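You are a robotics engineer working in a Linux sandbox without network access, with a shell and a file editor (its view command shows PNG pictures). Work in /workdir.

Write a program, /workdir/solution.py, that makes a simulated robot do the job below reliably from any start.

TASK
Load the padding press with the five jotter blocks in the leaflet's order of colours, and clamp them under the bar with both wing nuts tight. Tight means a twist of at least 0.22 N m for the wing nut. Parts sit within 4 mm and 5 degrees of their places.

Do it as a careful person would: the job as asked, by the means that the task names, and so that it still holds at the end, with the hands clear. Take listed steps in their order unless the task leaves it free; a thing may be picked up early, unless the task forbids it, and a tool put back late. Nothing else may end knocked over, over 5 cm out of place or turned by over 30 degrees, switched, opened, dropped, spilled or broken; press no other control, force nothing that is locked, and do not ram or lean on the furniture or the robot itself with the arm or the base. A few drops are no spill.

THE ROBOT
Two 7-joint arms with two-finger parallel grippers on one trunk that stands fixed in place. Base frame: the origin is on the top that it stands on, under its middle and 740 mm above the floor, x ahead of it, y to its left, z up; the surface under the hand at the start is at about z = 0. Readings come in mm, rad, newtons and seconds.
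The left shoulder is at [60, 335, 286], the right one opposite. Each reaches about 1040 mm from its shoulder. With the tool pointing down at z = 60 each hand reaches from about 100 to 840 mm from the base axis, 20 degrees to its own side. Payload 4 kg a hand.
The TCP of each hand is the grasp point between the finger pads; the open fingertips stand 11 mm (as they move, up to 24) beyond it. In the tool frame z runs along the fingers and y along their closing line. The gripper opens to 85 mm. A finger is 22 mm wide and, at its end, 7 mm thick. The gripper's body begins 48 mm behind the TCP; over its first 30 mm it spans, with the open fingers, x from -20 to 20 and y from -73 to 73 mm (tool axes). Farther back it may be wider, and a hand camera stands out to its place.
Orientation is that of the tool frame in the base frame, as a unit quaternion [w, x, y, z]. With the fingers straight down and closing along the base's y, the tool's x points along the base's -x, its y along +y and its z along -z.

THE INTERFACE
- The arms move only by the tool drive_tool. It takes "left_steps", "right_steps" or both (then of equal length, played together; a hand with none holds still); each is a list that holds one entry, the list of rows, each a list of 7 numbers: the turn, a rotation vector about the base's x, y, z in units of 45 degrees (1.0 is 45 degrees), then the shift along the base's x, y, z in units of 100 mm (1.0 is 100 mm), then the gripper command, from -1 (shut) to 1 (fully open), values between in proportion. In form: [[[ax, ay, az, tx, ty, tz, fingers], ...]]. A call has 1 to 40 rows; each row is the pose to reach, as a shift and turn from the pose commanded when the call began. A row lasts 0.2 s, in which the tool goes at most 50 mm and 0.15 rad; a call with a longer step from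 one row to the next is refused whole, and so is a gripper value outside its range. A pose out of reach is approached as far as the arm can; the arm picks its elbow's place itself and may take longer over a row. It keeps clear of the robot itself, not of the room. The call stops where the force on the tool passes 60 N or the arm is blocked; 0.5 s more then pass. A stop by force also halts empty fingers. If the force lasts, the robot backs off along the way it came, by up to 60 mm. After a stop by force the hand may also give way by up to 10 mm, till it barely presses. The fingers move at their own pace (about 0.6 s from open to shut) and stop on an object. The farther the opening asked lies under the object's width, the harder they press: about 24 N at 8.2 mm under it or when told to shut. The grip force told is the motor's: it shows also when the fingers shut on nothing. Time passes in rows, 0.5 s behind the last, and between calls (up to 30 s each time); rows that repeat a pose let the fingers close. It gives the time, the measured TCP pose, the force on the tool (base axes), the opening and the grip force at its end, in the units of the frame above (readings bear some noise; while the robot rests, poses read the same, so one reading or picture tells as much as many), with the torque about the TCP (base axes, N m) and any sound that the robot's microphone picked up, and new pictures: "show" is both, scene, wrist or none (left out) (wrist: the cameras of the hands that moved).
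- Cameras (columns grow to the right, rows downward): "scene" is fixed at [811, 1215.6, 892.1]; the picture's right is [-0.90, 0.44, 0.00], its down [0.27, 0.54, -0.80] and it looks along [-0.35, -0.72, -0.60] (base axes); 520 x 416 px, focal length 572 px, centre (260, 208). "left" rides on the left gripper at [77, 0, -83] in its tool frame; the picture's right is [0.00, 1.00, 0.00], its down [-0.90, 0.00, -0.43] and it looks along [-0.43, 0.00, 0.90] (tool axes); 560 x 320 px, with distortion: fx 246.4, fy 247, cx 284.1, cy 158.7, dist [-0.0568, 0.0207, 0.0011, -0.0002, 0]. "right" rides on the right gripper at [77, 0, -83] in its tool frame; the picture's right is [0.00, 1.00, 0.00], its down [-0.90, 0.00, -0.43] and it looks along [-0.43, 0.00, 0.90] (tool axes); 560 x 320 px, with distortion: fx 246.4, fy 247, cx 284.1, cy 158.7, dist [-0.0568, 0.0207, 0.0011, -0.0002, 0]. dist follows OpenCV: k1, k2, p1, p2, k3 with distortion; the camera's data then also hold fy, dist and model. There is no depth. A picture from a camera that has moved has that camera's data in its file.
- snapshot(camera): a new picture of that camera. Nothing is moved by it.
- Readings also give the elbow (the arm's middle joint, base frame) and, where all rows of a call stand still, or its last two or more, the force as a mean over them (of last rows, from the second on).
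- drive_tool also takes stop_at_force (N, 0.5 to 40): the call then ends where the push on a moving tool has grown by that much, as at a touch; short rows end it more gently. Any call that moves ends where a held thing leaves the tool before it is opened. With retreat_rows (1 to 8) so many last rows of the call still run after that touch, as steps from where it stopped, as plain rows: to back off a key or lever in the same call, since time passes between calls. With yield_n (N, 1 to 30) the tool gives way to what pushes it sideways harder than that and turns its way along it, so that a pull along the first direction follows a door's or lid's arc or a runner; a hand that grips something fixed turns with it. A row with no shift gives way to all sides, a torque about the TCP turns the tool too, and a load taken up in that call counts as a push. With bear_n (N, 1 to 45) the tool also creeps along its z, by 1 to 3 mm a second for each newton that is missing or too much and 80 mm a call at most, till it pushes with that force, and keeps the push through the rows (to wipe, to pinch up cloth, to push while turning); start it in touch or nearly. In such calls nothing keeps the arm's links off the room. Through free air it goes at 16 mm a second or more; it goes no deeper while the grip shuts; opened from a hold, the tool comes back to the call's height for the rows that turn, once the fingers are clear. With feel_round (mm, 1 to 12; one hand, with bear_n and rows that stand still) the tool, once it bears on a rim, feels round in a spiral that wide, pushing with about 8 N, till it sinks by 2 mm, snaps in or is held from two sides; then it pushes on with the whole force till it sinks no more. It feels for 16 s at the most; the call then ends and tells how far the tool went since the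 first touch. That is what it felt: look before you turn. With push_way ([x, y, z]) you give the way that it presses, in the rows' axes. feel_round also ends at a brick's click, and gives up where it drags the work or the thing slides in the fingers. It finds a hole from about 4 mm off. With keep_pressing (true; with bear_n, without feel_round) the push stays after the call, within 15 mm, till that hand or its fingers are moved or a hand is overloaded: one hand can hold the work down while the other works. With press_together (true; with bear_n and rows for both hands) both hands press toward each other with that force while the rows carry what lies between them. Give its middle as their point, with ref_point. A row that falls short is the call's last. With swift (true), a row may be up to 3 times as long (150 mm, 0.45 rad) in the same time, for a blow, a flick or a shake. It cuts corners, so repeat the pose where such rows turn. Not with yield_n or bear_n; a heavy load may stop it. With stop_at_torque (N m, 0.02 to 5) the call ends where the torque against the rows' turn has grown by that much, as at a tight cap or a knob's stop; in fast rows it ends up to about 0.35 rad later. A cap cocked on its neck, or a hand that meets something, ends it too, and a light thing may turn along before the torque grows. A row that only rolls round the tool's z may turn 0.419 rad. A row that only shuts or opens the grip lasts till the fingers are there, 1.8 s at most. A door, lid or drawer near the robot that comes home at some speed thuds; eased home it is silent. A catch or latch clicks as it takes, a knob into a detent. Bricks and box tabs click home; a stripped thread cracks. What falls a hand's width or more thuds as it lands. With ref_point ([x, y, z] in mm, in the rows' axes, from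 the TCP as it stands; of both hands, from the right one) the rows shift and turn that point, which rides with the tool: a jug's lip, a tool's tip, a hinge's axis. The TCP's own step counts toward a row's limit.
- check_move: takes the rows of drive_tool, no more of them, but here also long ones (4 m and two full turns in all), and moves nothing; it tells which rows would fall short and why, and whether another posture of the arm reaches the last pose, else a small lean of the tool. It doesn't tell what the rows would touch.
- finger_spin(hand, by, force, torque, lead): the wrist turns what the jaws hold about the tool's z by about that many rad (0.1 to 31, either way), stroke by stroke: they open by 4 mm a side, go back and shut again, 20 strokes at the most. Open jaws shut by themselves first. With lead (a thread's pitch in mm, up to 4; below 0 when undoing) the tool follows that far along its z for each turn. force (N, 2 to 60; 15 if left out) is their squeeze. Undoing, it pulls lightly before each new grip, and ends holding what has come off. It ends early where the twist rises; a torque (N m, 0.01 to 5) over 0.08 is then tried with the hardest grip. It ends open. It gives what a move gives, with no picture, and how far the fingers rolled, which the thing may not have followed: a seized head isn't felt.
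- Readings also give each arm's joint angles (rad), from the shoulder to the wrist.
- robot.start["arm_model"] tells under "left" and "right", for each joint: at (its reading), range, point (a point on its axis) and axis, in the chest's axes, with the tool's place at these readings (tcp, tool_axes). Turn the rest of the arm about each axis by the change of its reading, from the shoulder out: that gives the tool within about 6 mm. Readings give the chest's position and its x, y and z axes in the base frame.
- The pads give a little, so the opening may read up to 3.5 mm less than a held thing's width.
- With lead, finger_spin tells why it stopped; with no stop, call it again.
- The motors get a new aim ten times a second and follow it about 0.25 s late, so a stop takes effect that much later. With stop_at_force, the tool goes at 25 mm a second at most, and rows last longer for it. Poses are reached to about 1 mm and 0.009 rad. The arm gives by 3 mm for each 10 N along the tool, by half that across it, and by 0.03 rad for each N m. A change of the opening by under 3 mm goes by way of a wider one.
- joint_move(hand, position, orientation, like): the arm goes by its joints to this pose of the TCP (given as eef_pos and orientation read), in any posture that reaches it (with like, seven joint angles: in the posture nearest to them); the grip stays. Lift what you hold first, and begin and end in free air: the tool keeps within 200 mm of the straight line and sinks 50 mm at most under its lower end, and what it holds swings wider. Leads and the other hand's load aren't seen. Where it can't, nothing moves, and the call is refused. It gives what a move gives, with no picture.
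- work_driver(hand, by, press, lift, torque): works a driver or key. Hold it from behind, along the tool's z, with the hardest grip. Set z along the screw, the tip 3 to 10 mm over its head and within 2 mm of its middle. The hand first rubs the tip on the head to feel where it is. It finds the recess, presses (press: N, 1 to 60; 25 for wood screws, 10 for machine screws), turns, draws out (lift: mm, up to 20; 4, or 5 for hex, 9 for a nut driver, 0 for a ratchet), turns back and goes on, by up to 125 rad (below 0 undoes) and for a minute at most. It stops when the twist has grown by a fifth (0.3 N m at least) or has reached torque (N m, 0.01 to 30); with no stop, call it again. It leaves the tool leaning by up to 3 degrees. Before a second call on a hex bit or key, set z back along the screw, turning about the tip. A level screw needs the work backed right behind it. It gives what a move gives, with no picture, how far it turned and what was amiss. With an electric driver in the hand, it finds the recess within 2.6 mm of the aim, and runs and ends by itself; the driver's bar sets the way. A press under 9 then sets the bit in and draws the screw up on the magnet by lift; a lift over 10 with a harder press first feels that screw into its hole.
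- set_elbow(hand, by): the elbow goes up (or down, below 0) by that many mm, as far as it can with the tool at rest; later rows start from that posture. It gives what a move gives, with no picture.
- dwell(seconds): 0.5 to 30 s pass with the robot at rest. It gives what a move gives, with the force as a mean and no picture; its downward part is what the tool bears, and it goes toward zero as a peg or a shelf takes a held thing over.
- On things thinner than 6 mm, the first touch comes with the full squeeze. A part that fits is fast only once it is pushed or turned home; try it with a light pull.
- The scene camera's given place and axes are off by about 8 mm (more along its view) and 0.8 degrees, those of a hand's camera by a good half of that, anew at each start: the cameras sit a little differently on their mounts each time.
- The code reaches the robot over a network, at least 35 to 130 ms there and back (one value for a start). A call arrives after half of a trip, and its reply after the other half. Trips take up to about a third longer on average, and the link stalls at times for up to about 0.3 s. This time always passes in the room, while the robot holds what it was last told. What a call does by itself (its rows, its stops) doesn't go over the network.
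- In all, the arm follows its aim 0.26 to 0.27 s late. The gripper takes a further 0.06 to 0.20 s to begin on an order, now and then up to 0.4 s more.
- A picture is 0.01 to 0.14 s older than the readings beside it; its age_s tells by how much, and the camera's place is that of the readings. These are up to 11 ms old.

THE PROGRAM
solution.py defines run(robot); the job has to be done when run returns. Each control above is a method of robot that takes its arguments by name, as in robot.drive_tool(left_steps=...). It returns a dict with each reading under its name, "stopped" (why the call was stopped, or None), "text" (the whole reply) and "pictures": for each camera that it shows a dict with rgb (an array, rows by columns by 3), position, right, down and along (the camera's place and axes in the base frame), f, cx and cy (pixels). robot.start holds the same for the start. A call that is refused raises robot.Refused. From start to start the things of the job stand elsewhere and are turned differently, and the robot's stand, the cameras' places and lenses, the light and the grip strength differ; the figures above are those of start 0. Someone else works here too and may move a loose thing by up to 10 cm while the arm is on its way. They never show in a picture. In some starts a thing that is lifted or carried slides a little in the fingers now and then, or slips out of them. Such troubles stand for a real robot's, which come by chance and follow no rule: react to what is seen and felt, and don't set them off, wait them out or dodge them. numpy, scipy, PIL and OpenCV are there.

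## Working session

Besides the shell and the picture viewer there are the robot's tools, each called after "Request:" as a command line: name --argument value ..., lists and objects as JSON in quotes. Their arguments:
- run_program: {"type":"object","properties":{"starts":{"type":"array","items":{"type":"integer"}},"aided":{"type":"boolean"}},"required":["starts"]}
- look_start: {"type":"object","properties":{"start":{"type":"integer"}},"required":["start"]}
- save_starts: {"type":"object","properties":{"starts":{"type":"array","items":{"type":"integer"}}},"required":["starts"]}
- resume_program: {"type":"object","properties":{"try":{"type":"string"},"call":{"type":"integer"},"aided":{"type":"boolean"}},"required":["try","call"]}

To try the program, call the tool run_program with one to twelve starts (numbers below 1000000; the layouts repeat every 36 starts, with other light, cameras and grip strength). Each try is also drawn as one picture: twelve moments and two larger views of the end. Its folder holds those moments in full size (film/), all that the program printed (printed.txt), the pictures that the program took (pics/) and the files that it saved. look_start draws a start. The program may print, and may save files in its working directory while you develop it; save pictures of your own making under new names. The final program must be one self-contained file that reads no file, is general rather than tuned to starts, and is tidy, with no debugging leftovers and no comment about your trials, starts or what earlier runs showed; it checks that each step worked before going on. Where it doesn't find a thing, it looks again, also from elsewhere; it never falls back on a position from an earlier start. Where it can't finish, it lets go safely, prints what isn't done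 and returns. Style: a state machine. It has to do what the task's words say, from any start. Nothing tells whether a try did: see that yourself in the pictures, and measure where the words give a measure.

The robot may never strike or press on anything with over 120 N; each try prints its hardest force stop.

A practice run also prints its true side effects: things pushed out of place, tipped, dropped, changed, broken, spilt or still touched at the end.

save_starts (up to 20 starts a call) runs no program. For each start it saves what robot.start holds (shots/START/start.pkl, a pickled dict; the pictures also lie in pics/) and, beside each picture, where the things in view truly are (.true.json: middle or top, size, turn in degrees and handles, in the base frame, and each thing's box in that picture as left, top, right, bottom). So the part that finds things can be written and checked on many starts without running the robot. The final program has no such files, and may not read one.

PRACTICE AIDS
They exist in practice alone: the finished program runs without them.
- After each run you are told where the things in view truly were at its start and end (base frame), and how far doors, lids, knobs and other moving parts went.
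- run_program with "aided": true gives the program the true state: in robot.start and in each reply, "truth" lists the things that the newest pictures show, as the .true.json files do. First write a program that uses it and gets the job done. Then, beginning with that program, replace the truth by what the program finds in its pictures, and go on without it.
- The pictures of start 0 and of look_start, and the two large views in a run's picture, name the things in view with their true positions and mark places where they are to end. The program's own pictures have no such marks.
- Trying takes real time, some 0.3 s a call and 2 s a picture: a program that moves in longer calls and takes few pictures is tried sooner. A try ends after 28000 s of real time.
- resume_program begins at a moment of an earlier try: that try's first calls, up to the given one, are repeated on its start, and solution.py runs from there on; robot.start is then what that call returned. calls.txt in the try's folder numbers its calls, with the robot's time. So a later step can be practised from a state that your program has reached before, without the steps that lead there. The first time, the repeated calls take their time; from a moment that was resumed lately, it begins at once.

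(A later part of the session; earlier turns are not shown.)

```bash
cd /workdir && grep -E "STROKE|on stud|^==" runs/031_start14/log.txt | cut -c1-400; cat src/44_nut.py
```

```text
== turn_nut  call 419  t 820 wing nut
on stud [0.6 0.4 0.0 | 0.0 0.0 0.0] 0.72 0.45
STROKE -80.0 h 116.27 done 3.14 twist 0.00 []
STROKE -80.0 h 115.64 done 3.15 twist 0.00 []
STROKE -80.0 h 115.09 done 2.77 twist 0.42 [2.63 2.67] 2.67:0.04 2.72:0.29 2.76:0.42 2.77:0.57 held 0.50
on stud [0.1 0.2 0.0 | 0.0 0.0 31.5] 0.80 0.50
== take_stock  call 471  t 909 wing nut
== turn_nut  call 471  t 909 wing nut
on stud [0.5 0.2 0.0 | 0.0 0.0 8.3] 0.72 0.40
STROKE 80.0 h 114.91 done 1.50 twist 0.42 [] 0.30:-0.14 0.38:0.05 0.43:0.22 0.48:0.30 0.51:0.35 0.54:0.31 0.57:0.30 0.61:0.38 0.64:0.43 0.66:0.42 0.67:0.41 0.70:0.37 0.72:0.37 0.75:0.38 0.77:0.38 0.80:0.42 0.81:0.41 0.84:0.41 0.85:0.40 0.88:0.45 0.90:0.37 0.92:0.35 0.95:0.46 0.97:0.42 0.99:0.41 1.01:0.44 1.04:0.48 1.06:0.42 1.08:0.35 1.10:0.47 1.12:0.50 1.14:0.45 1.16:0.51 1.19:0.46 1.21:0.44 1.22
on stud [0.7 0.2 0.0 | 0.0 0.0 31.7] 0.80 0.63
== take_stock  call 644  t 1092 wing nut
== turn_nut  call 644  t 1092 wing nut
on stud [0.7 0.0 0.0 | 0.0 0.0 -0.8] 0.72 0.48
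STROKE -80.0 h 115.09 done 0.54 twist 0.42 [] 0.30:-0.04 0.37:0.07 0.43:0.21 0.48:0.23 0.52:0.37 0.54:0.54 held 0.46
on stud [0.0 0.0 0.0 | 0.0 0.0 32.3] 0.81 0.53
== take_stock  call 674  t 1126 wing nut
== finish  call 674  t 1126 wing nut
on stud [0.0 1.3 0.0 | 0.0 0.0 2.7] 0.72 0.25
on stud [0.4 0.4 0.0 | 0.0 0.0 -3.3] 0.79 0.52
on stud [0.6 0.2 0.0 | 0.0 0.0 -0.0] 0.80 0.51
on stud [0.6 -0.2 0.0 | 0.0 0.0 -0.0] 0.82 0.54
on stud [0.2 -0.0 0.0 | 0.0 0.0 -0.0] 0.80 0.50
on stud [0.0 -0.4 0.0 | 0.0 0.0 0.0] 0.84 0.37
on stud [0.7 -0.7 0.0 | 0.0 0.0 -2.7] 0.81 0.39
on stud [0.4 -0.2 0.0 | 0.0 0.0 3.3] 0.78 0.61
on stud [0.4 -0.7 0.0 | 0.0 0.0 -0.0] 0.78 0.58
on stud [0.9 -0.2 0.0 | 0.0 0.0 -0.8] 0.79 0.60


def circle(radius, z, count):
    """Points of a level circle with its direction at each."""
    angles = (np.arange(count) + 0.5) / count * 2 * np.pi
    out = np.c_[np.cos(angles), np.sin(angles), np.zeros(count)]
    return np.stack([radius * out + z * UP, np.cross(UP, out)], 1)


def wing_outline(faces, shares):
    """Points of the edges of a nut's wings, so far along each, with the edge's direction there."""
    found = []
    for side, face in grid((-1, 1), faces):
        corners = np.c_[side * WING[:, 0], np.full(len(WING), face * 1.75), WING[:, 1]]
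        found += [(a + share * (b - a), unit(b - a)) for a, b, along in zip(corners, corners[1:], shares) for share in along]
    return np.array(found)


HUB_OUTLINE = np.vstack([circle(HUB_RADIUS, HUB_TOP, 24), circle(BORE_RADIUS, HUB_TOP, 16)])
WING_OUTLINE = np.vstack([wing_outline((-1, 1), [(0.3, 0.7), (0.15, 0.4, 0.6, 0.85), (0.5,), (0.3, 0.7)]),
                          [((x * side, y, 21.5), (0, 1, 0)) for x, side, y in grid(WING[1:3, 0], (-1, 1), (-0.7, 0.7))]])
UPRIGHT_OUTLINE = np.vstack([HUB_OUTLINE, WING_OUTLINE])


def drawn(view, outline, poses):
    """An outline's pixels for each pose, and the grain that it would give the picture there."""
    turns = poses[:, :3, :3].transpose(0, 2, 1)
    points = outline[:, 0] @ turns + poses[:, None, :3, 3]
    uv = view.project(points)
    x, y = np.moveaxis(unit(view.project(points + outline[:, 1] @ turns) - uv), -1, 0)
    return uv, np.stack([y * y - x * x, -2 * x * y], -1)


def outline_match(view, outline, poses):
    """How well the picture's edges run along an outline, for each pose: 1 at best, 0 by chance."""
    uv, grain = drawn(view, outline, poses)
    return ((read(view.grain, uv) * grain).sum(-1) * view.shows(uv)).mean(1)


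def nudged(T, steps):
    """Poses near T; a step is a shift along x, y, z and a turn about z, in T's axes."""
    poses = np.tile(np.eye(4), (len(steps), 1, 1))
    poses[:, :3, 3], poses[:, :3, :3] = steps[:, :3], spins(UP, steps[:, 3])
    return T @ poses


def fit_nut(views, T, shift=(2, 2, 0), turn=np.pi / 2):
    """The pose of a nut within some shift and turn of T, and how well its hub and wings match."""
    def best(outline, T, limits, count):
        poses = nudged(T, grid(*[np.linspace(-limit, limit, count if limit else 1) for limit in limits]))
        scores = np.mean([outline_match(view, outline, poses) for view in views], 0)
        return poses[scores.argmax()], scores.max()

    shift = np.array(shift, float)
    T, _ = best(HUB_OUTLINE if turn > 0.5 else UPRIGHT_OUTLINE, T, (*shift, 0), int(shift.max() * 2.5) + 1)
    T, wings = best(WING_OUTLINE, T, (0, 0, 0, turn), 73)
    T, _ = best(UPRIGHT_OUTLINE, T, (*0.6 * (shift > 0), min(turn, 0.04)), 7)
    return T, *[np.mean([outline_match(view, outline, T[None])[0] for view in views]) for outline in (HUB_OUTLINE, WING_OUTLINE)]


def find_nuts(view, solids, reach=520.0):
    """Poses of what may be upright nuts on the bench, found by their dark bores, each with how well it matches."""
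    view = view.without(solids)
    dark = (view.light == ndimage.minimum_filter(view.light, 3)) & (view.light < ndimage.uniform_filter(view.light, 11) - 0.02)
    uv = np.argwhere(dark & (ndimage.uniform_filter(view.hsv[..., 1], 11) < 0.45))[:, ::-1].astype(float)
    bores = view.on_level(np.vstack([uv[view.shows(uv)], view.centre]), HUB_TOP)
    near = (bores[norm(bores - view.eye) < reach, None] + grid((-1.6, 0, 1.6), (-1.6, 0, 1.6), [-HUB_TOP])).reshape(-1, 3)
    if not len(near):
        return []
    poses = nudged(np.eye(4), np.c_[near, np.zeros(len(near))])
    scores, guesses = outline_match(view, HUB_OUTLINE[::2], poses), []
    for k in np.argsort(-scores)[:120]:
        if scores[k] > 0.15 and all(norm(near[k] - T[:3, 3]) > 12 for T in guesses):
            guesses.append(poses[k])
    return sorted((fit_nut([view], T) for T in guesses[:6]), key=lambda nut: -nut[1] - nut[2])
```

```bash
cd /workdir && cat src/60_cell.py
```

```text
# ---------------------------------------------------------------- what is known of the bench

# How a hand meets a part: its lean about the closing line, its place along the part, its turn from
# square, the lift of its pads, and how far the part lies rolled about its length.
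Grasp = collections.namedtuple("Grasp", "lean offset skew rise roll", defaults=(0, 0, 0, 0, 0))
LEANS = (0, 0.15, -0.15, 0.3, -0.3, 0.45, -0.45, 0.6, -0.6, 0.75, -0.75, 0.9)
DETOUR = 1.5    # what it costs to lay a part down and pick it up afresh


class Part:
    """A loose part of the job."""

    ROLLS = ()    # how far it may lie rolled about its length
    PLAY = 0.0    # how far off its tilt may be seen

    def __init__(self, name, box, profile, handle):
        self.name, self.box, self.width = name, box, 2 * box.half[1]
        self.profile, self.handle = profile, handle    # its corners as seen from an end; where it is gripped
        self.pose, self.error = None, np.inf           # where it rests and how far off that may be
        self.last = None                               # where it was last known to be
        self.astray = False                            # whether it may lie otherwise than flat on the bench
        self.fitted = False                            # whether it has its place in the press
        self.failed = set()                            # grasps that did not work where it rests

    def seen_at(self, T, error):
        if self.pose is not None:
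            T = turned_like(T, self.pose)
        if self.last is None or norm(T[:3, 3] - self.last) > 35:
            self.failed = set()
        self.pose, self.last, self.error = T, T[:3, 3], error

    def lose(self, T):
        """Forget how the part lies; it is somewhere near a pose."""
        self.pose, self.last, self.error, self.astray, self.fitted = None, T[:3, 3], np.inf, True, False

    def found_at(self, T):
        """Take a pose in any attitude, squared to the level if it is nearly so."""
        roll = self.roll_of(T)
        ground = T @ inverse(self.lying(roll))
        x, y, z = apply(T, self.handle) - apply(self.lying(roll), self.handle)
        level = tilt_of(ground) < self.PLAY
        self.astray = not (level and z < 5 and roll == 0)
        self.seen_at(flat(x, y, z * (z >= 5), yaw_of(ground)) @ self.lying(roll) if level else T, 3.0)

    def roll_of(self, T):
        """The way of lying that is nearest to a pose."""
        roll = np.arctan2(T[2, 1], T[2, 2])
        return np.copysign(min(self.ROLLS, key=lambda rest: abs(rest - abs(roll))), roll)

    def lying(self, roll):
        """Its pose when it is rolled about its length and touches the ground, its handle over the origin."""
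        T = pose(turn=(roll, 0, 0))
        return shifted(T, (0, -apply(T, self.handle)[1], -apply(T, self.profile)[:, 2].min()))

    def tool_for(self, grasp):
        """The tool's pose in the part's frame, with the pads just off the ground."""
        tip, sin, cos = fingertip(self.spans(grasp)[0]), np.sin(grasp.lean), np.cos(grasp.lean)
        x = grasp.offset + (tip - 5) * sin - 6 * np.clip(grasp.lean / 0.5, -1, 1) * cos
        z = grasp.rise + 2 + tip * cos + 11 * abs(sin)
        return inverse(self.lying(grasp.roll)) @ flat(0, 0, 0, grasp.skew) @ pointing_down((x, 0, z), 0, grasp.lean)


class Slab(Part):
    """A jotter block or the bar."""

    FITTING_GRASPS = (Grasp(), Grasp(0.26, -8), Grasp(-0.15, 5), Grasp(0.4, -14))
    ROLLS, PLAY = (0, ON_SIDE), 0.07
    locate = staticmethod(locate_slab)

    def __init__(self, name, box, level, entry):
        super().__init__(name, box, box.corners(), box.middle)
        self.seat = flat(0, 0 if box.holes else -0.7, STACK_FOOT + level * BLOCK.high[2])
        self.entry = entry    # the height at which it meets the guides or the studs

    def spans(self, grasp):
        """Its least and its greatest width between the pads."""
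        return [2 * self.box.half[2 if grasp.roll else 1]] * 2

    def grasps(self, T):
        """All grasps of it at T, each with its cost."""
        ways = [(0, 0, 3), (0, 0, 7)] if self.astray else [(0, 0, 0)]
        if abs(T[2, 1]) > 0.55:
            ways += [(skew, ON_SIDE, self.width - 22) for skew in (0, np.pi)]
        return [(abs(lean) + 1.5 * abs(share) + rise / 10, Grasp(lean, share * self.box.half[0], skew, rise, roll))
                for lean in LEANS for share in (0, -0.35, 0.35, -0.7, 0.7) for skew, roll, rise in ways]

    def sighted(self, view, solids):
        """Its pose on the bench, found anywhere in a close view, or None."""
        T, score = find_slab(view, self.box, solids)
        return T if score > 0.4 else None

    def refined(self, view, T, solids):
        """Its pose from a view just above T, or None."""
        found, _, share, count = fit([view], [self.box], T, (5, 5, 0, 0, 0, 0.1), solids, (8, 5) + FINE)
        note('refined', rel(T, found), '%.2f' % share, count)  # dbg
        return found if share > 0.65 and count > 12 and shows_colour(view, found, self.box) > 0.6 else None

    def in_hand(self, arm):
        """Its pose in the tool frame, as it may have slid in the fingers."""
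        view, T = arm.look(), arm.tool @ arm.hold
        if self.box.holes:
            rims = np.vstack([circle(radius, self.box.high[2], 24) + [(x, 0, 0), (0, 0, 0)] for x, radius in self.box.holes])
            poses = nudged(T, grid(np.arange(-15, 15.1, 0.5), [0], [0], [0]))
            T = poses[outline_match(view, rims, poses).argmax()]
        T, _, share, count = fit([view], [self.box], T, (6, 0, 3, 0, 0.1, 0), reaches=(14, 10, 7, 5) + FINE)
        note('in hand', rel(arm.tool @ arm.hold, T), '%.2f' % share, count)  # dbg
        return inverse(arm.tool) @ T if share > 0.5 else arm.hold


class Nut(Part):
    """A wing nut."""

    FITTING_GRASPS = (Grasp(),)
    ROLLS, PLAY = (0, ON_SIDE, ON_WINGS), 0.45
    locate = staticmethod(locate_nut)

    def __init__(self):
        profile = [(0, side * y, z) for side in (-1, 1) for y, z in ((9, 0), (9, HUB_TOP), (1.75, 22))]
        super().__init__("wing nut", NUT, profile, (0, 0, WING[3, 1]))
        self.stud = None    # the x of its stud in the press's frame
        self.twist = 0.0    # the torque that it last stood up to

    def spans(self, grasp):
        """Its least and its greatest width between the pads; met askew, it may turn in them."""
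        length, sin, cos = 2 * NUT.half[0], abs(np.sin(grasp.skew)), abs(np.cos(grasp.skew))
        wings = min(length * sin, (22 + 2 * abs(grasp.offset)) * sin / max(cos, 0.1))
        if grasp.roll:
            return (length, length) if cos < 0.1 else (HUB_TOP, max(wings, 2 * self.handle[2]))
        return self.width, max(wings, self.width)

    def grasps(self, T):
        """All grasps of it at T; a fallen one is best taken by its wing tips, so that the hand can stand it up."""
        roll, skews = abs(self.roll_of(T)), np.radians(range(-75, 91, 15))
        if roll:
            def ways(lean):
                return ([(np.clip(5 * (roll - righted), 0, 2 * DETOUR), skew, -0.7)
                         for skew, righted in ((-np.pi / 2, 0.9 + lean), (np.pi / 2, 1.3 - lean))]
                        + [(4 * DETOUR, skew + end, 0) for skew in skews[1:-1:2] for end in (0, np.pi)])
        else:
            def ways(lean):
                return [(abs(skew) + abs(np.sin(2 * skew)), skew, 1.0 * self.astray) for skew in skews]
        return [(cost + abs(lean) + abs(offset) / 6, Grasp(lean, offset, skew, rise, roll))
                for lean in LEANS + (1.1,) for offset in (0, -5, 5) for cost, skew, rise in ways(lean)]

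    def sighted(self, view, solids):
        found = [fit_nut([view], self.pose, (5, 5, 0))] + find_nuts(view, solids)
        near = [T for T, hub, wings in found if hub + wings > 0.85 and apart(T, self.pose)[0] < 25]
        return near[0] if near else self.refined(view, self.pose, solids)

    def refined(self, view, T, solids):
        found, hub, wings = fit_nut([view], T, (4, 4, 0), 0.3)
        note('refined', rel(T, found), '%.2f %.2f' % (hub, wings))  # dbg
        return found if hub + wings > 0.54 else None

    def in_hand(self, arm):
        """Its pose in the tool frame; the fingers hide it, and touch tells its height."""
        return arm.hold


# Where a missing part is looked for, in the press's frame: on the bench, the plate and the bar.
SPOTS = grid(range(-620, 621, 40), range(-325, 401, 40), [10])
SPOTS[PLATE.distance(SPOTS) < 1, 2] += PLATE_TOP
SPOTS[BAR.distance(SPOTS * (1, 1, 0)) < 1, 2] = BAR_TOP + 10


class Cell:
    """The robot and what it knows of the things around it."""

    def __init__(self, robot):
        self.robot, self.readings = robot, robot.start
        self.rng = np.random.default_rng(0)
        self.arms = [Arm(self, name) for name in HANDS]
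        self.busy = None    # the arm that travelled last
        self.press = self.leaflet = None
        self.slabs, self.nuts = [], [Nut(), Nut()]
        self.promise = np.exp(-(norm(SPOTS / (480, 260, np.inf))) ** 2)    # of finding a part at each spot
        self.decoys = []    # places where something only looked like a nut

    @property
    def parts(self):
        return self.slabs + self.nuts

    def call(self, control, **arguments):
        self.readings = getattr(self.robot, control)(**arguments)
        return self.readings

    def picture(self, camera):
        return self.robot.snapshot(camera=camera)["pictures"][camera]

    def view_of(self, picture, T=None, error=0.025):
        view = View(picture, told_pose(picture) if T is None else T, error)
        view.hide(np.vstack([MAST] + [arm.spheres() for arm in self.arms]))
        return view

    def scene(self):
        return self.view_of(self.picture("scene"))

    def room(self):
        """The solids that the arms give a wide berth."""
        if self.press is None:
            return []
        return [(self.press, wall) for wall in WALLS] + (self.easel() or [(self.press, LEAFLET_ZONE)])

    def easel(self):
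        return [] if self.leaflet is None else [(self.leaflet @ SHEET_POSE, SHEET), (self.leaflet, LEAFLET_FOOT)]

    def things(self, without=None):
        """The solids that the hands may come close to."""
        press = [] if self.press is None else [(self.press, box) for box in PRESS]
        return press + [(part.pose, part.box) for part in self.parts if part.pose is not None and part is not without]

    def clutter(self, view, parts):
        """The press, the leaflet and some parts, grown by as much as a view may misplace them."""
        solids = [(self.press, box) for box in PRESS] + [(part.pose, part.box) for part in parts if part.pose is not None]
        return ([(T, box.grown(view.error * apart(T, view.pose)[0])) for T, box in solids]
                + [(T, box.grown(8 + view.error * apart(T, view.pose)[0])) for T, box in self.easel()])

    def fitted(self):
        return [part for part in self.parts if part.fitted]

    def free_studs(self):
        return [stud for stud in (-STUD_X, STUD_X) if all(nut.stud != stud for nut in self.nuts if nut.fitted)]

    def on_bench(self, T):
        return BENCH.distance(apply(inverse(self.press), T[:3, 3] * (1, 1, 0))) < 20

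    def expect(self, near, spread, weight):
        self.promise += weight * np.exp(-0.5 * (norm((apply(self.press, SPOTS) - near)[:, :2]) / spread) ** 2)

    def searches(self, camera):
        """For each spot, the chance that a camera would show a nut there."""
        spots = apply(self.press, SPOTS)
        distances = norm(spots - camera.eye)
        close = distances < 390
        close[close] = camera.sees(spots[close], self.things() + self.easel(), 14)
        return close * np.interp(distances, (250, 390), (0.88, 0.65))

    def notice(self, view):
        """Take note of the loose parts in a view."""
        self.notice_slabs(view)
        self.promise *= 1 - self.searches(view)
        self.notice_nuts(view)
        note('known', *['%s(%d %d %d|%d)' % (p.name[:2], *p.pose[:2, 3], np.degrees(yaw_of(p.pose)), min(p.error, 99)) for p in self.parts if p.pose is not None and not p.fitted])  # dbg

    def notice_slabs(self, view):
        solids = self.clutter(view, self.fitted())
        for slab in self.slabs:
            if slab.fitted or any(arm.held is slab for arm in self.arms):
                continue
            if slab.pose is not None and not slab.astray:
                if shows_colour(view.without(solids), slab.pose, slab.box, unseen=1) < 0.1:
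                    slab.pose, slab.error = None, np.inf
            T, score = find_slab(view, slab.box, solids)
            slab.error *= 1.1
            if score > 0.5 and self.on_bench(T):
                error = view.error * apart(T, view.pose)[0] / score ** 2
                if slab.astray:
                    self.expect(T[:3, 3], 40, 6.0)
                elif error < slab.error:
                    slab.seen_at(T, error)

    def notice_nuts(self, view):
        loose = [nut for nut in self.nuts if not nut.fitted and all(arm.held is not nut for arm in self.arms)]
        for T, hub, wings in find_nuts(view, self.clutter(view, self.slabs + self.fitted())) if loose else ():
            distance = apart(T, view.pose)[0]
            if hub < 0.45 or not self.on_bench(T) or any(apart(T, decoy)[0] < 12 for decoy in self.decoys):
                continue
            known = [nut for nut in loose if nut.pose is not None and apart(nut.pose, T)[0] < 25]
            nut = (known or [nut for nut in loose if nut.pose is None] or [None])[0]
            if hub + wings > 0.9 and distance < 440 and nut and not nut.astray and view.error * distance < nut.error:
                nut.seen_at(T, view.error * distance)
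            elif not known:
                self.expect(T[:3, 3], 25, 2.0 * hub)

    def notice_on_stud(self, view, nut):
        """Take a missing nut as set on, if a view shows it on a stud."""
        height = THREAD_TOP if nut.stud is None else min(nut.last[2], THREAD_TOP)
        for stud in self.free_studs() if all(slab.fitted for slab in self.slabs) else ():
            place = apply(self.press, (stud, 0, height))
            T, hub, wings = fit_nut([view], flat(*place), (3, 3, 0))
            if hub + wings > 0.95:
                nut.pose, nut.stud, nut.fitted, nut.astray, nut.twist = flat(*place, yaw_of(T)), stud, True, False, 0.0

    def look_around(self, aims, gain, earlier=(), arms=None):
        """A view from the most gainful of some aims (point, distance, yaw, lean), away from earlier views."""
        options, found = [], []
        for arm in arms or self.arms:
            for T in (arm.aimed_at(*aim) for aim in aims):
                if 225 < norm(T[:3, 3] - arm.chain.hand * T[:3, 2] - arm.chain.shoulder) < 720:
                    camera = arm.camera_at(T)
                    novelty = np.prod([1 - 0.8 * np.exp(-norm(camera.eye - view.eye) / 110) for view in earlier])
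                    options.append((gain(camera) * novelty * (0.75 if self.busy is arm.other else 1), arm, T))
        options.sort(key=first, reverse=True)
        spaces = {arm: arm.space() for arm in self.arms}
        for worth, arm, T in options:
            if worth <= 0 or len(found) == 10:
                break
            reach = arm.reach([T], spaces[arm], 30, 20)
            if reach:
                found.append((0.15 * reach.cost - worth / options[0][0] + self.rng.uniform(0, 0.02), reach))
        for _, reach in sorted(found, key=first)[:3]:
            try:
                reach.arm.travel(reach)
                return reach.arm.look()
            except Setback as setback:
                print(f"Another viewpoint is tried, as {setback}.")
        raise Setback("no viewpoint can be reached")

    def look_at(self, part, T, earlier=()):
        """A close view of a part at T."""
        aims = [(apply(T, part.box.middle), distance, yaw, lean) for distance in (220, 290)
                for lean in (-0.2, 0, 0.3) for yaw in np.radians(range(0, 360, 30))]
        outline = apply(T, part.box.grown(15).corners())
        outline[:, 2] = np.maximum(outline[:, 2], apply(T, part.box.middle)[2])

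        def gain(camera):
            return camera.sees(outline, self.things(part)).mean() / norm(camera.eye - T[:3, 3]) * self.rng.uniform(0.9, 1)

        return self.look_around(aims, gain, earlier)

    def look_for_parts(self, earlier=()):
        """A view of where a missing part is most likely to be."""
        yaws = np.radians(range(0, 360, 45))
        centres = grid(range(-540, 541, 120), (-220, -100, 20, 140, 260), [0])
        nearby = np.exp(-0.5 * (norm(centres[:, None] - SPOTS) / 110) ** 2) @ self.promise
        chosen = apply(self.press, centres[np.argsort(-nearby * self.rng.uniform(0.3, 1, len(centres)))[:10]])
        aims = [(centre, distance, yaw, 0.25) for centre in [*chosen, self.press[:3, 3]] for yaw in yaws for distance in (270, 340)]
        return self.look_around(aims, lambda camera: self.promise @ self.searches(camera), earlier)
```

```bash
cd /workdir && cat src/70_plan.py src/46_stray.py
```

```text
# ---------------------------------------------------------------- planning grasps

ENDS = (np.eye(4), flat(0, 0, 0, np.pi))
GAPE = 14.0             # how much wider than a part the fingers open
LEEWAYS = ((0, GAPE, 6), (1.7, GAPE / 2, 6), (3, GAPE / 2, 0))    # the cost of a gape and a berth round the hand
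DRAG_GAPE = 20.0        # the opening with which the fingertips draw a slab along
HOVER = 150.0           # the height of a part's underside as it comes over the press
NUT_GRIP, NUT_GAPE = 25.7, 52.0    # the TCP's height over a nut's underside; an opening that clears its wings

# A way to pick a part up: the reach, the tool's pose in the part's frame, the opening, and arm, grasp and end.
Pick = collections.namedtuple("Pick", "cost reach tool opening key")
# A turn of the hand about a stud: the reach down to its start, and how far it can go.
Turn = collections.namedtuple("Turn", "cost reach angle")


def cheapest(options):
    return min((option for option in options if option), key=first, default=None)


def way_up(T, plumb=False):
    """The way off from a grasp: up along the pads, then back along the fingers or plumb to above the press."""
    low = shifted(T, 35 * unit(UP - T[2, 1] * T[:3, 1]))
    back = max(HOVER + 30 - low[2, 3], 40) * UP if plumb else -75 * T[:3, 2]
    return [T, low, shifted(low, back / 2), shifted(low, back)]


def plan_seat(arm, slab, hold):
    """The reach that seats a slab held in a certain way, and its pose then; or None."""
    space = arm.space(hand_spheres(slab.width + 9), slab)
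    heights = np.linspace(0, HOVER - slab.seat[2, 3], 5)
    options = []
    for end in ENDS:
        seat = arm.press @ slab.seat @ end
        reach = arm.reach([shifted(seat @ inverse(hold), height * UP) for height in heights], space)
        options.append(reach and (reach.cost, reach, seat))
    return cheapest(options)


def over_stud(arm, stud, height, yaw):
    """The tool pose that grips a nut whose underside is at a height on a stud."""
    return pointing_down(apply(arm.press, (stud, 0, height + NUT_GRIP)), yaw)


def plan_turn(arm, nut, stud, height, yaws, angle):
    """The best of some starts for a clockwise turn about a stud, or None."""
    space, options = arm.space(hand_spheres(NUT_GAPE), nut), []
    for yaw in yaws:
        path = [over_stud(arm, stud, height + rise, yaw) for rise in (0, 22, 45)]
        Q, swing = arm.chain.postures(path[0])
        alive, turned, room, track = np.ones(len(Q), bool), np.zeros(len(Q)), np.full(len(Q), 60.0), []
        for done in np.linspace(0, angle, int(angle / 0.3) + 2) if len(Q) else ():
            Q, settled = arm.chain.settle(Q, over_stud(arm, stud, height, yaw - done), 3)
            wide, close = space.gaps(Q)
            alive &= settled & (wide > 10) & (close > 0.5) & (arm.chain.slack(Q) > 0.2)
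            if not alive.any():
                break
            turned[alive], room[alive] = done, np.minimum(room, wide)[alive]
            track.append(np.where(alive[:, None], Q, track[-1]) if track else Q)
        for k in np.flatnonzero(turned > 0.5):
            postures = np.array(track)[:, k]
            top = arm.chain.settle(postures[0], path[-1])[0]
            cost = (4 * (angle - turned[k]) + (60 - room[k]) / 25 + 0.12 * norm(top[0] - arm.joints)
                    + 0.5 * abs(postures[len(postures) // 2, 2]) + 0.3 * swing[k] + 0.2 * abs(postures[:, 6].mean()))
            if space.clearance(top)[0] > 7:
                options.append(Turn(cost, Reach(cost, arm, path, np.vstack([postures[::-1], top])), turned[k]))
    return cheapest(options)


def fitters(cell, part):
    """The arms and grasps with which a part can be fitted to the press, and what each costs."""
    found = []
    for arm in cell.arms:
        for rank, grasp in enumerate(part.FITTING_GRASPS):
            if isinstance(part, Slab):
                plan = plan_seat(arm, part, inverse(part.tool_for(grasp)))
            else:
                plan = cheapest(plan_turn(arm, part, stud, THREAD_TOP, np.radians(range(0, 360, 60)), np.pi)
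                                for stud in cell.free_studs())
            if plan:
                found.append((plan[0] + 0.5 * rank, arm, grasp))
    return found


def plan_pick(part, T, choices, enough):
    """The best pick of a part at T among the first few choices that work; each is a cost, an arm and a grasp."""
    space_for, options = functools.cache(lambda arm, *hand: arm.space(hand_spheres(*hand), part)), {}
    for (extra, arm, grasp), (cramped, gape, berth), end in itertools.product(sorted(choices, key=first), LEEWAYS, (0, 1)):
        key, opening = (arm, grasp, end), round(part.spans(grasp)[1] + gape)
        if key in options or key in part.failed or arm in part.failed:
            continue
        space, tool = space_for(arm, opening, berth), ENDS[end] @ part.tool_for(grasp)
        path = way_up(T @ tool, part.astray)
        reach = path[0][2, 2] < -0.3 and arm.reach(path, space)
        if reach and box_gaps(placed(path[-1] @ inverse(tool), part.box.spheres()), space.things) > 0:
            cost = extra + reach.cost + cramped + 0.5 * (arm.cell.busy is arm.other)
            options[key] = Pick(cost, reach, tool, opening, key)
            if len(options) >= enough:
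                break
    return cheapest(options.values())


def room_around(cell, part, shapes):
    """For some places of a part's spheres, the gap to other things, with a berth round the robot and the room."""
    feet = np.vstack([MAST] + [pedestal(arm.chain) for arm in cell.arms])
    wide = np.minimum(box_gaps(shapes, cell.room()), gaps(shapes, feet))
    return np.minimum(box_gaps(shapes, cell.things(part)), wide - 20)


def plan_drag(cell, slab):
    """A reach that sets the fingertips on a slab and draws it away from what hems it in, or None."""
    shifts, spheres = circle(70, 0, 16)[:, 0], slab.box.spheres()
    room = sum(room_around(cell, slab, np.array([placed(shifted(slab.pose, share * shift), spheres) for shift in shifts]))
               .clip(max=40) for share in (0.1, 0.3, 1)) + cell.rng.uniform(0, 8, len(shifts))
    spaces = {arm: arm.space(hand_spheres(DRAG_GAPE, 6), slab) for arm in cell.arms}
    for k, lean, along in itertools.product(np.argsort(-room)[:3], (0, 0.3, -0.3, 0.6), (0, -0.5, 0.5)):
        above = apply(slab.pose, slab.box.middle + (along * slab.box.half[0], 0, 0)) + 100 * UP
        top = above + UP * (11 * abs(np.sin(lean)) - depths([(slab.pose, slab.box)], above, -UP[None]).min())
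        tools = [pointing_down(top, yaw, lean) @ pose(-fingertip(DRAG_GAPE) * UP) for yaw in np.radians(range(0, 360, 45))]
        reach = cheapest(arm.reach(way_up(shifted(tool, shifts[k]), True)[::-1] + way_up(tool, True), spaces[arm])
                         for arm in cell.arms for tool in tools)
        if reach:
            return reach
    return None


def free_spots(arm, choices):
    """Level poses on the bench with room for the held part, each with its cost; the best first."""
    cell = arm.cell
    lays = [flat(*spot, yaw) for spot in apply(cell.press, grid(range(-500, 501, 50), range(-200, 300, 45), [0]))
            for yaw in np.radians(range(0, 360, 45))]
    spots, shapes = np.array(lays)[:, :3, 3], np.array([placed(T, arm.held.box.spheres()[::3]) for T in lays])
    room = room_around(cell, arm.held, shapes) - 40
    off_range = {each: np.maximum(np.abs(norm((spots - each.chain.shoulder)[:, :2]) - 470) - 150, 0) for each in cell.arms}
    rank = (norm(spots - arm.tool[:3, 3]) + 0.5 * norm(spots - cell.press[:3, 3]) - 2 * np.minimum(room, 50)
            + 3 * off_range[arm] + 5 * np.min([off_range[each] + 30 * (each is not arm) for _, each, _ in choices], 0))
    return [(rank[k] / 300, lays[k]) for k in np.argsort(rank + cell.rng.uniform(0, 60, len(rank))) if room[k] > 0]


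def plan_put_down(arm, choices):
    """A reach that lays the held part, as upright as it can, where it can be taken on; and its pose there."""
    part, hand = arm.held, hand_spheres(arm.width + GAPE)
    spots, space = free_spots(arm, choices)[:400], arm.space(hand)
    for roll in sorted(0.15 * np.arange(-14, 15), key=abs):
        tool, rest = part.lying(roll) @ inverse(arm.hold), part.lying(part.roll_of(part.lying(roll)))
        if tool[2, 2] > -0.35 or box_gaps(placed(tool, hand), [(np.eye(4), LEVEL)]) < (0 if roll else -3):
            continue
        fallen = [(cost, each, grasp) for cost, grasp in part.grasps(rest) for each in arm.cell.arms]
        options = []
        for cost, lay in spots:
            reach = arm.reach(way_up(lay @ tool), space, -3, 15)
            onward = reach and plan_pick(part, lay @ rest, fallen if part.roll_of(rest) else choices, 1)
            if onward:
                options.append((cost + reach.cost + 1.5 * onward.cost, reach, lay @ part.lying(roll)))
            if len(options) == 10:
                break
        if options:
            return cheapest(options)[1:]
    raise Setback(f"there is no free spot for the {part.name}")


# ---------------------------------------------------------------- finding a part that may lie anyhow

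LOOKS_LIKE = {"orange": ("tan", "brown"), "brown": ("tan", "brown", "orange"), "yellow": ("tan",)}


def depths(solids, eye, ways):
    """How far along each way the bench and each solid is met."""
    return np.array([box.entry(apply(inverse(T), eye), ways @ T[:3, :3]) for T, box in [(np.eye(4), LEVEL)] + solids])


def far_apart(views):
    """Whether some views are far enough apart to tell how far off a thing is."""
    return any(norm(a.eye - b.eye) > 90 for a, b in itertools.combinations(views, 2))


def jostled(poses, box, shift, rng):
    """Poses of a box that are moved and turned at random, by about as much as a shift."""
    size = shift * rng.uniform(0.2, 1.3, (len(poses), 1))
    turns = Rotation.from_rotvec(size * rng.normal(0, 1.3 / box.half[0], (len(poses), 3))).as_matrix()
    change = np.tile(np.eye(4), (len(poses), 1, 1))
    change[:, :3, :3], change[:, :3, 3] = turns, size * rng.normal(0, 1, (len(poses), 3)) + box.middle - turns @ box.middle
    return poses @ change


def climb(score, poses, box, shifts, rng, kept):
    """Breed ever better poses from the best few, with ever smaller shifts; gives the last ones, the best first."""
    for shift in shifts:
        best = poses[np.argsort(-score(poses))[:kept]]
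        poses = np.vstack([best, jostled(np.repeat(best, 12, 0), box, shift, rng)])
    return poses[np.argsort(-score(poses))]


class Patch:
    """Where a view shows a slab's colour, and how much of it the known solids leave unexplained."""

    def __init__(self, view, box, solids):
        self.view, self.box = view, box
        shape = view.hidden[::2, ::2].shape
        uv = 2 * np.argwhere(np.ones(shape))[:, ::-1] + 0.5
        met = depths(solids, view.eye, unit(view.rays(uv)))
        alike = np.array([False] + [other.colour in LOOKS_LIKE.get(box.colour, ()) for _, other in solids])
        depth, known = (cv2.resize(values.reshape(shape).astype(np.float32), view.hidden.shape[::-1])
                        for values in (np.minimum(met.min(0), 2000), alike[met.argmin(0)]))
        self.depth, known = ndimage.minimum_filter(depth, 3), ndimage.maximum_filter(known, 5) > 0
        shown = (view.hidden == 0) & (self.depth < 700)
        self.strange = ndimage.binary_opening(view.mask(box.colour) & shown & ~known, np.ones((5, 5)))
        evidence = np.where(view.mask(box.colour), np.where(known, 0.3, 1.0), -1.2) * shown
        self.evidence = cv2.GaussianBlur(evidence.astype(np.float32), (0, 0), 1.5)
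        self.points = box.middle + box.half * grid(np.linspace(-0.92, 0.92, 7), (-0.85, -0.3, 0.3, 0.85), (-0.6, 0.8))

    def guesses(self, count, rng):
        """Poses that lie behind unexplained pixels."""
        uv = np.argwhere(self.strange)[:, ::-1]
        if len(uv) < 150:
            return np.zeros((0, 4, 4))
        spots = self.view.on_level(rng.choice(uv, count), rng.uniform(-30, 125, count).clip(8))
        poses = nudged(np.eye(4), np.c_[spots - self.box.middle, rng.uniform(0, np.pi, count)])
        poses[::5] = poses[::5] @ pose(turn=(np.pi / 2, 0, 0))
        return jostled(poses, self.box, 12, rng)

    def match(self, poses):
        """How much of the colour the slab would cover, less what it would cover of other colours."""
        points = self.points @ poses[:, :3, :3].transpose(0, 2, 1) + poses[:, None, :3, 3]
        uv, ways = self.view.project(points), points - self.view.eye
        shown = self.view.shows(uv) & (norm(ways) < read(self.depth, uv) + 6)
        way = ways.mean(1)
        area = np.abs(np.einsum("nij,ni->nj", poses[:, :3, :3], unit(way))) @ (self.box.half[2] / self.box.half)
        return (read(self.evidence, uv) * shown).mean(1) * area * np.minimum(280 / norm(way), 1.5) ** 2


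def locate_slab(views, box, solids, rng):
    """A slab's pose in any attitude and whether the views leave no doubt of it; or None and False."""
    patches = [Patch(view, box, solids) for view in views]
    top = np.array([edge[:2] for edge in box.edges(11.0) if edge[0, 2] == box.high[2]])
    hull = np.vstack([box.corners(), box.edges(25.0)[:, 0]])

    def colour(poses):
        points = hull @ poses[:, :3, :3].transpose(0, 2, 1) + poses[:, None, :3, 3]
        lowest = points[..., 2].min(1)
        return sum(patch.match(poses) for patch in patches) - np.maximum(np.abs(lowest - 60) - 63, 0) / 20

    def colour_and_edges(poses):
        return colour(poses) + sum(outline_match(view, top, poses) for view in views)

    found = []
    for _ in range(4):
        poses = np.vstack([patch.guesses(700, rng) for patch in patches])
        if not len(poses):
            return None, False
        poses = climb(colour, poses, box, (16, 13, 10, 8, 6, 4), rng, 40)
        T = climb(colour_and_edges, face_up(poses, box), box, (4, 4, 3, 2, 1.5, 1), rng, 30)[0]
        T, _, share, count = fit(views, [box], T, (6, 6, 6, 0.1, 0.1, 0.1), solids, FINE)
        found.append((colour_and_edges(T[None])[0], T, share, count))
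    _, T, share, count = max(found, key=first)
    showing = [patch.view for patch in patches if patch.match(T[None])[0] > 0.12]
    note('located', rel(np.eye(4), T), '%.2f' % share, count, np.array([patch.match(T[None])[0] for patch in patches]), np.array([f[0] for f in found]))  # dbg
    return T if showing else None, far_apart(showing) and share > 0.7 and count > 60


def face_up(poses, box):
    """A slab's poses, with whichever face is uppermost taken as its top."""
    return np.where(poses[:, 2, 2, None, None] < 0, poses @ pose(2 * box.middle, (np.pi, 0, 0)), poses)


def nut_edges():
    """All edges of a nut: points, directions, and the ways that they face, shorter where that matters less."""
    shares = [(0.17, 0.5, 0.83), (0.25, 0.75), (0.5,), (0.17, 0.5, 0.83), (0.25, 0.75)]
    edges = [(wing_outline([face], shares), (0, face, 0)) for face in (-1, 1)]
    for z, face in ((0, -UP), (HUB_TOP, UP)):
        edges += [(circle(BORE_RADIUS, z, 8), face), (circle(HUB_RADIUS, z, 16), 0.28 * (face + circle(1, 0, 16)[:, 0]))]
    return np.vstack([np.stack([outline[:, 0], outline[:, 1], 0 * outline[:, 0] + face], 1) for outline, face in edges])


NUT_EDGES = nut_edges()
NUT_RESTS = np.array([flat(0, 0, height, yaw) @ pose(turn=(roll, 0, 0)) @ flat(*-NUT.middle, spin)
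                      for roll, spin, height in ((0, 0, 11), (ON_SIDE, 0.26, 9), (ON_SIDE, -0.26, 9), (ON_WINGS, 0, 7.5))
                      for yaw in np.radians(range(0, 360 if roll else 180, 12))])


def nut_match(view, poses, shifts=np.zeros((1, 2))):
    """How well a view shows a nut in any attitude, for each pose and shift in pixels; stripes count for nothing."""
    uv, grain = drawn(view, NUT_EDGES, poses)
    weights = np.einsum("ni,nij,ej->ne", unit(view.eye - poses[:, :3, 3]), poses[:, :3, :3], NUT_EDGES[:, 2]) > -0.1
    weights = (weights / weights.sum(1, keepdims=True))[..., None]
    grain = (grain - (grain * weights).sum(1, keepdims=True)) * weights * view.shows(uv)[..., None]
    seen = read(view.grain, np.float32(uv[:, None]) + np.float32(shifts[:, None]))
    return (seen.reshape(len(poses), len(shifts), -1) @ np.float32(grain).reshape(len(poses), -1, 1))[..., 0]


def knots(view, solids):
    """Points on the bench and the solids where a view has edges of many directions, the most marked first."""
    grain = view.grain * (view.hidden == 0)[..., None]
    mixed = cv2.GaussianBlur(norm(grain), (0, 0), 6) - norm(cv2.GaussianBlur(grain, (0, 0), 6))
    peaks = (mixed == ndimage.maximum_filter(mixed, 13)) & (view.hidden == 0)
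    uv = np.argwhere(peaks)[np.argsort(-mixed[peaks]), ::-1].astype(float)
    floors = [(T, solid) for T, solid in solids if solid.colour]
    levels = {0} | {round(apply(T, floor.high)[2]) for T, floor in floors}
    points = np.stack([view.on_level(uv, level + 9) for level in levels], 1).reshape(-1, 3)
    ground = 300 - depths(floors, points * (1, 1, 0) + 300 * UP, -UP).min(0)
    return points[(np.abs(points[:, 2] - 9 - ground) < 2) & (norm(points - view.eye) < 400) & view.sees(points, solids, 8)]


def locate_nut(views, box, solids, rng):
    """A nut's pose in any attitude and whether the views leave no doubt of it; or None and False."""
    view, steps, guesses = views[-1], grid(*[np.arange(-10, 10.1, 2)] * 2, [0]), []
    for point in knots(view, solids)[:18]:
        poses = flat(*point - 9 * UP) @ NUT_RESTS
        scores = nut_match(view, poses, view.project(point + steps) - view.project(point))
        rest, step = np.unravel_index(scores.argmax(), scores.shape)
        T = shifted(poses[rest], steps[step])
        if box_gaps(placed(T, np.array([[*box.middle, 3]])), solids) > 0:
            guesses.append((scores.max(), T))
    found = [(0.0, None, False)]
    for _, T in sorted(guesses, key=first)[-4:]:
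        points = apply(T, NUT_EDGES[::4, 0]) + 2 * UP
        near = [each for each in views if each is view or each.sees(points, solids).mean() > 0.85 and apart(T, each.pose)[0] < 340]

        def score(poses):
            rise = (poses[:, 2] - T[2]) @ np.r_[box.middle, 1]
            return np.mean([nut_match(each, poses)[:, 0] for each in near], 0) - 0.004 * rise ** 2

        best = climb(score, jostled(np.repeat(T[None], 200, 0), box, 1.5, rng), box, (1.5, 1.1, 0.8, 0.5, 0.3), rng, 8)[0]
        found.append((score(best[None])[0], best, far_apart(near)))
    merit, T, ranged = max(found, key=lambda nut: nut[0] + 0.08 * nut[2])
    note('located', T is not None and rel(np.eye(4), T), '%.2f' % merit, ranged, np.sort([f[0] for f in found])[-3:])  # dbg
    return T if merit > 0.38 else None, merit > 0.42 and ranged
```

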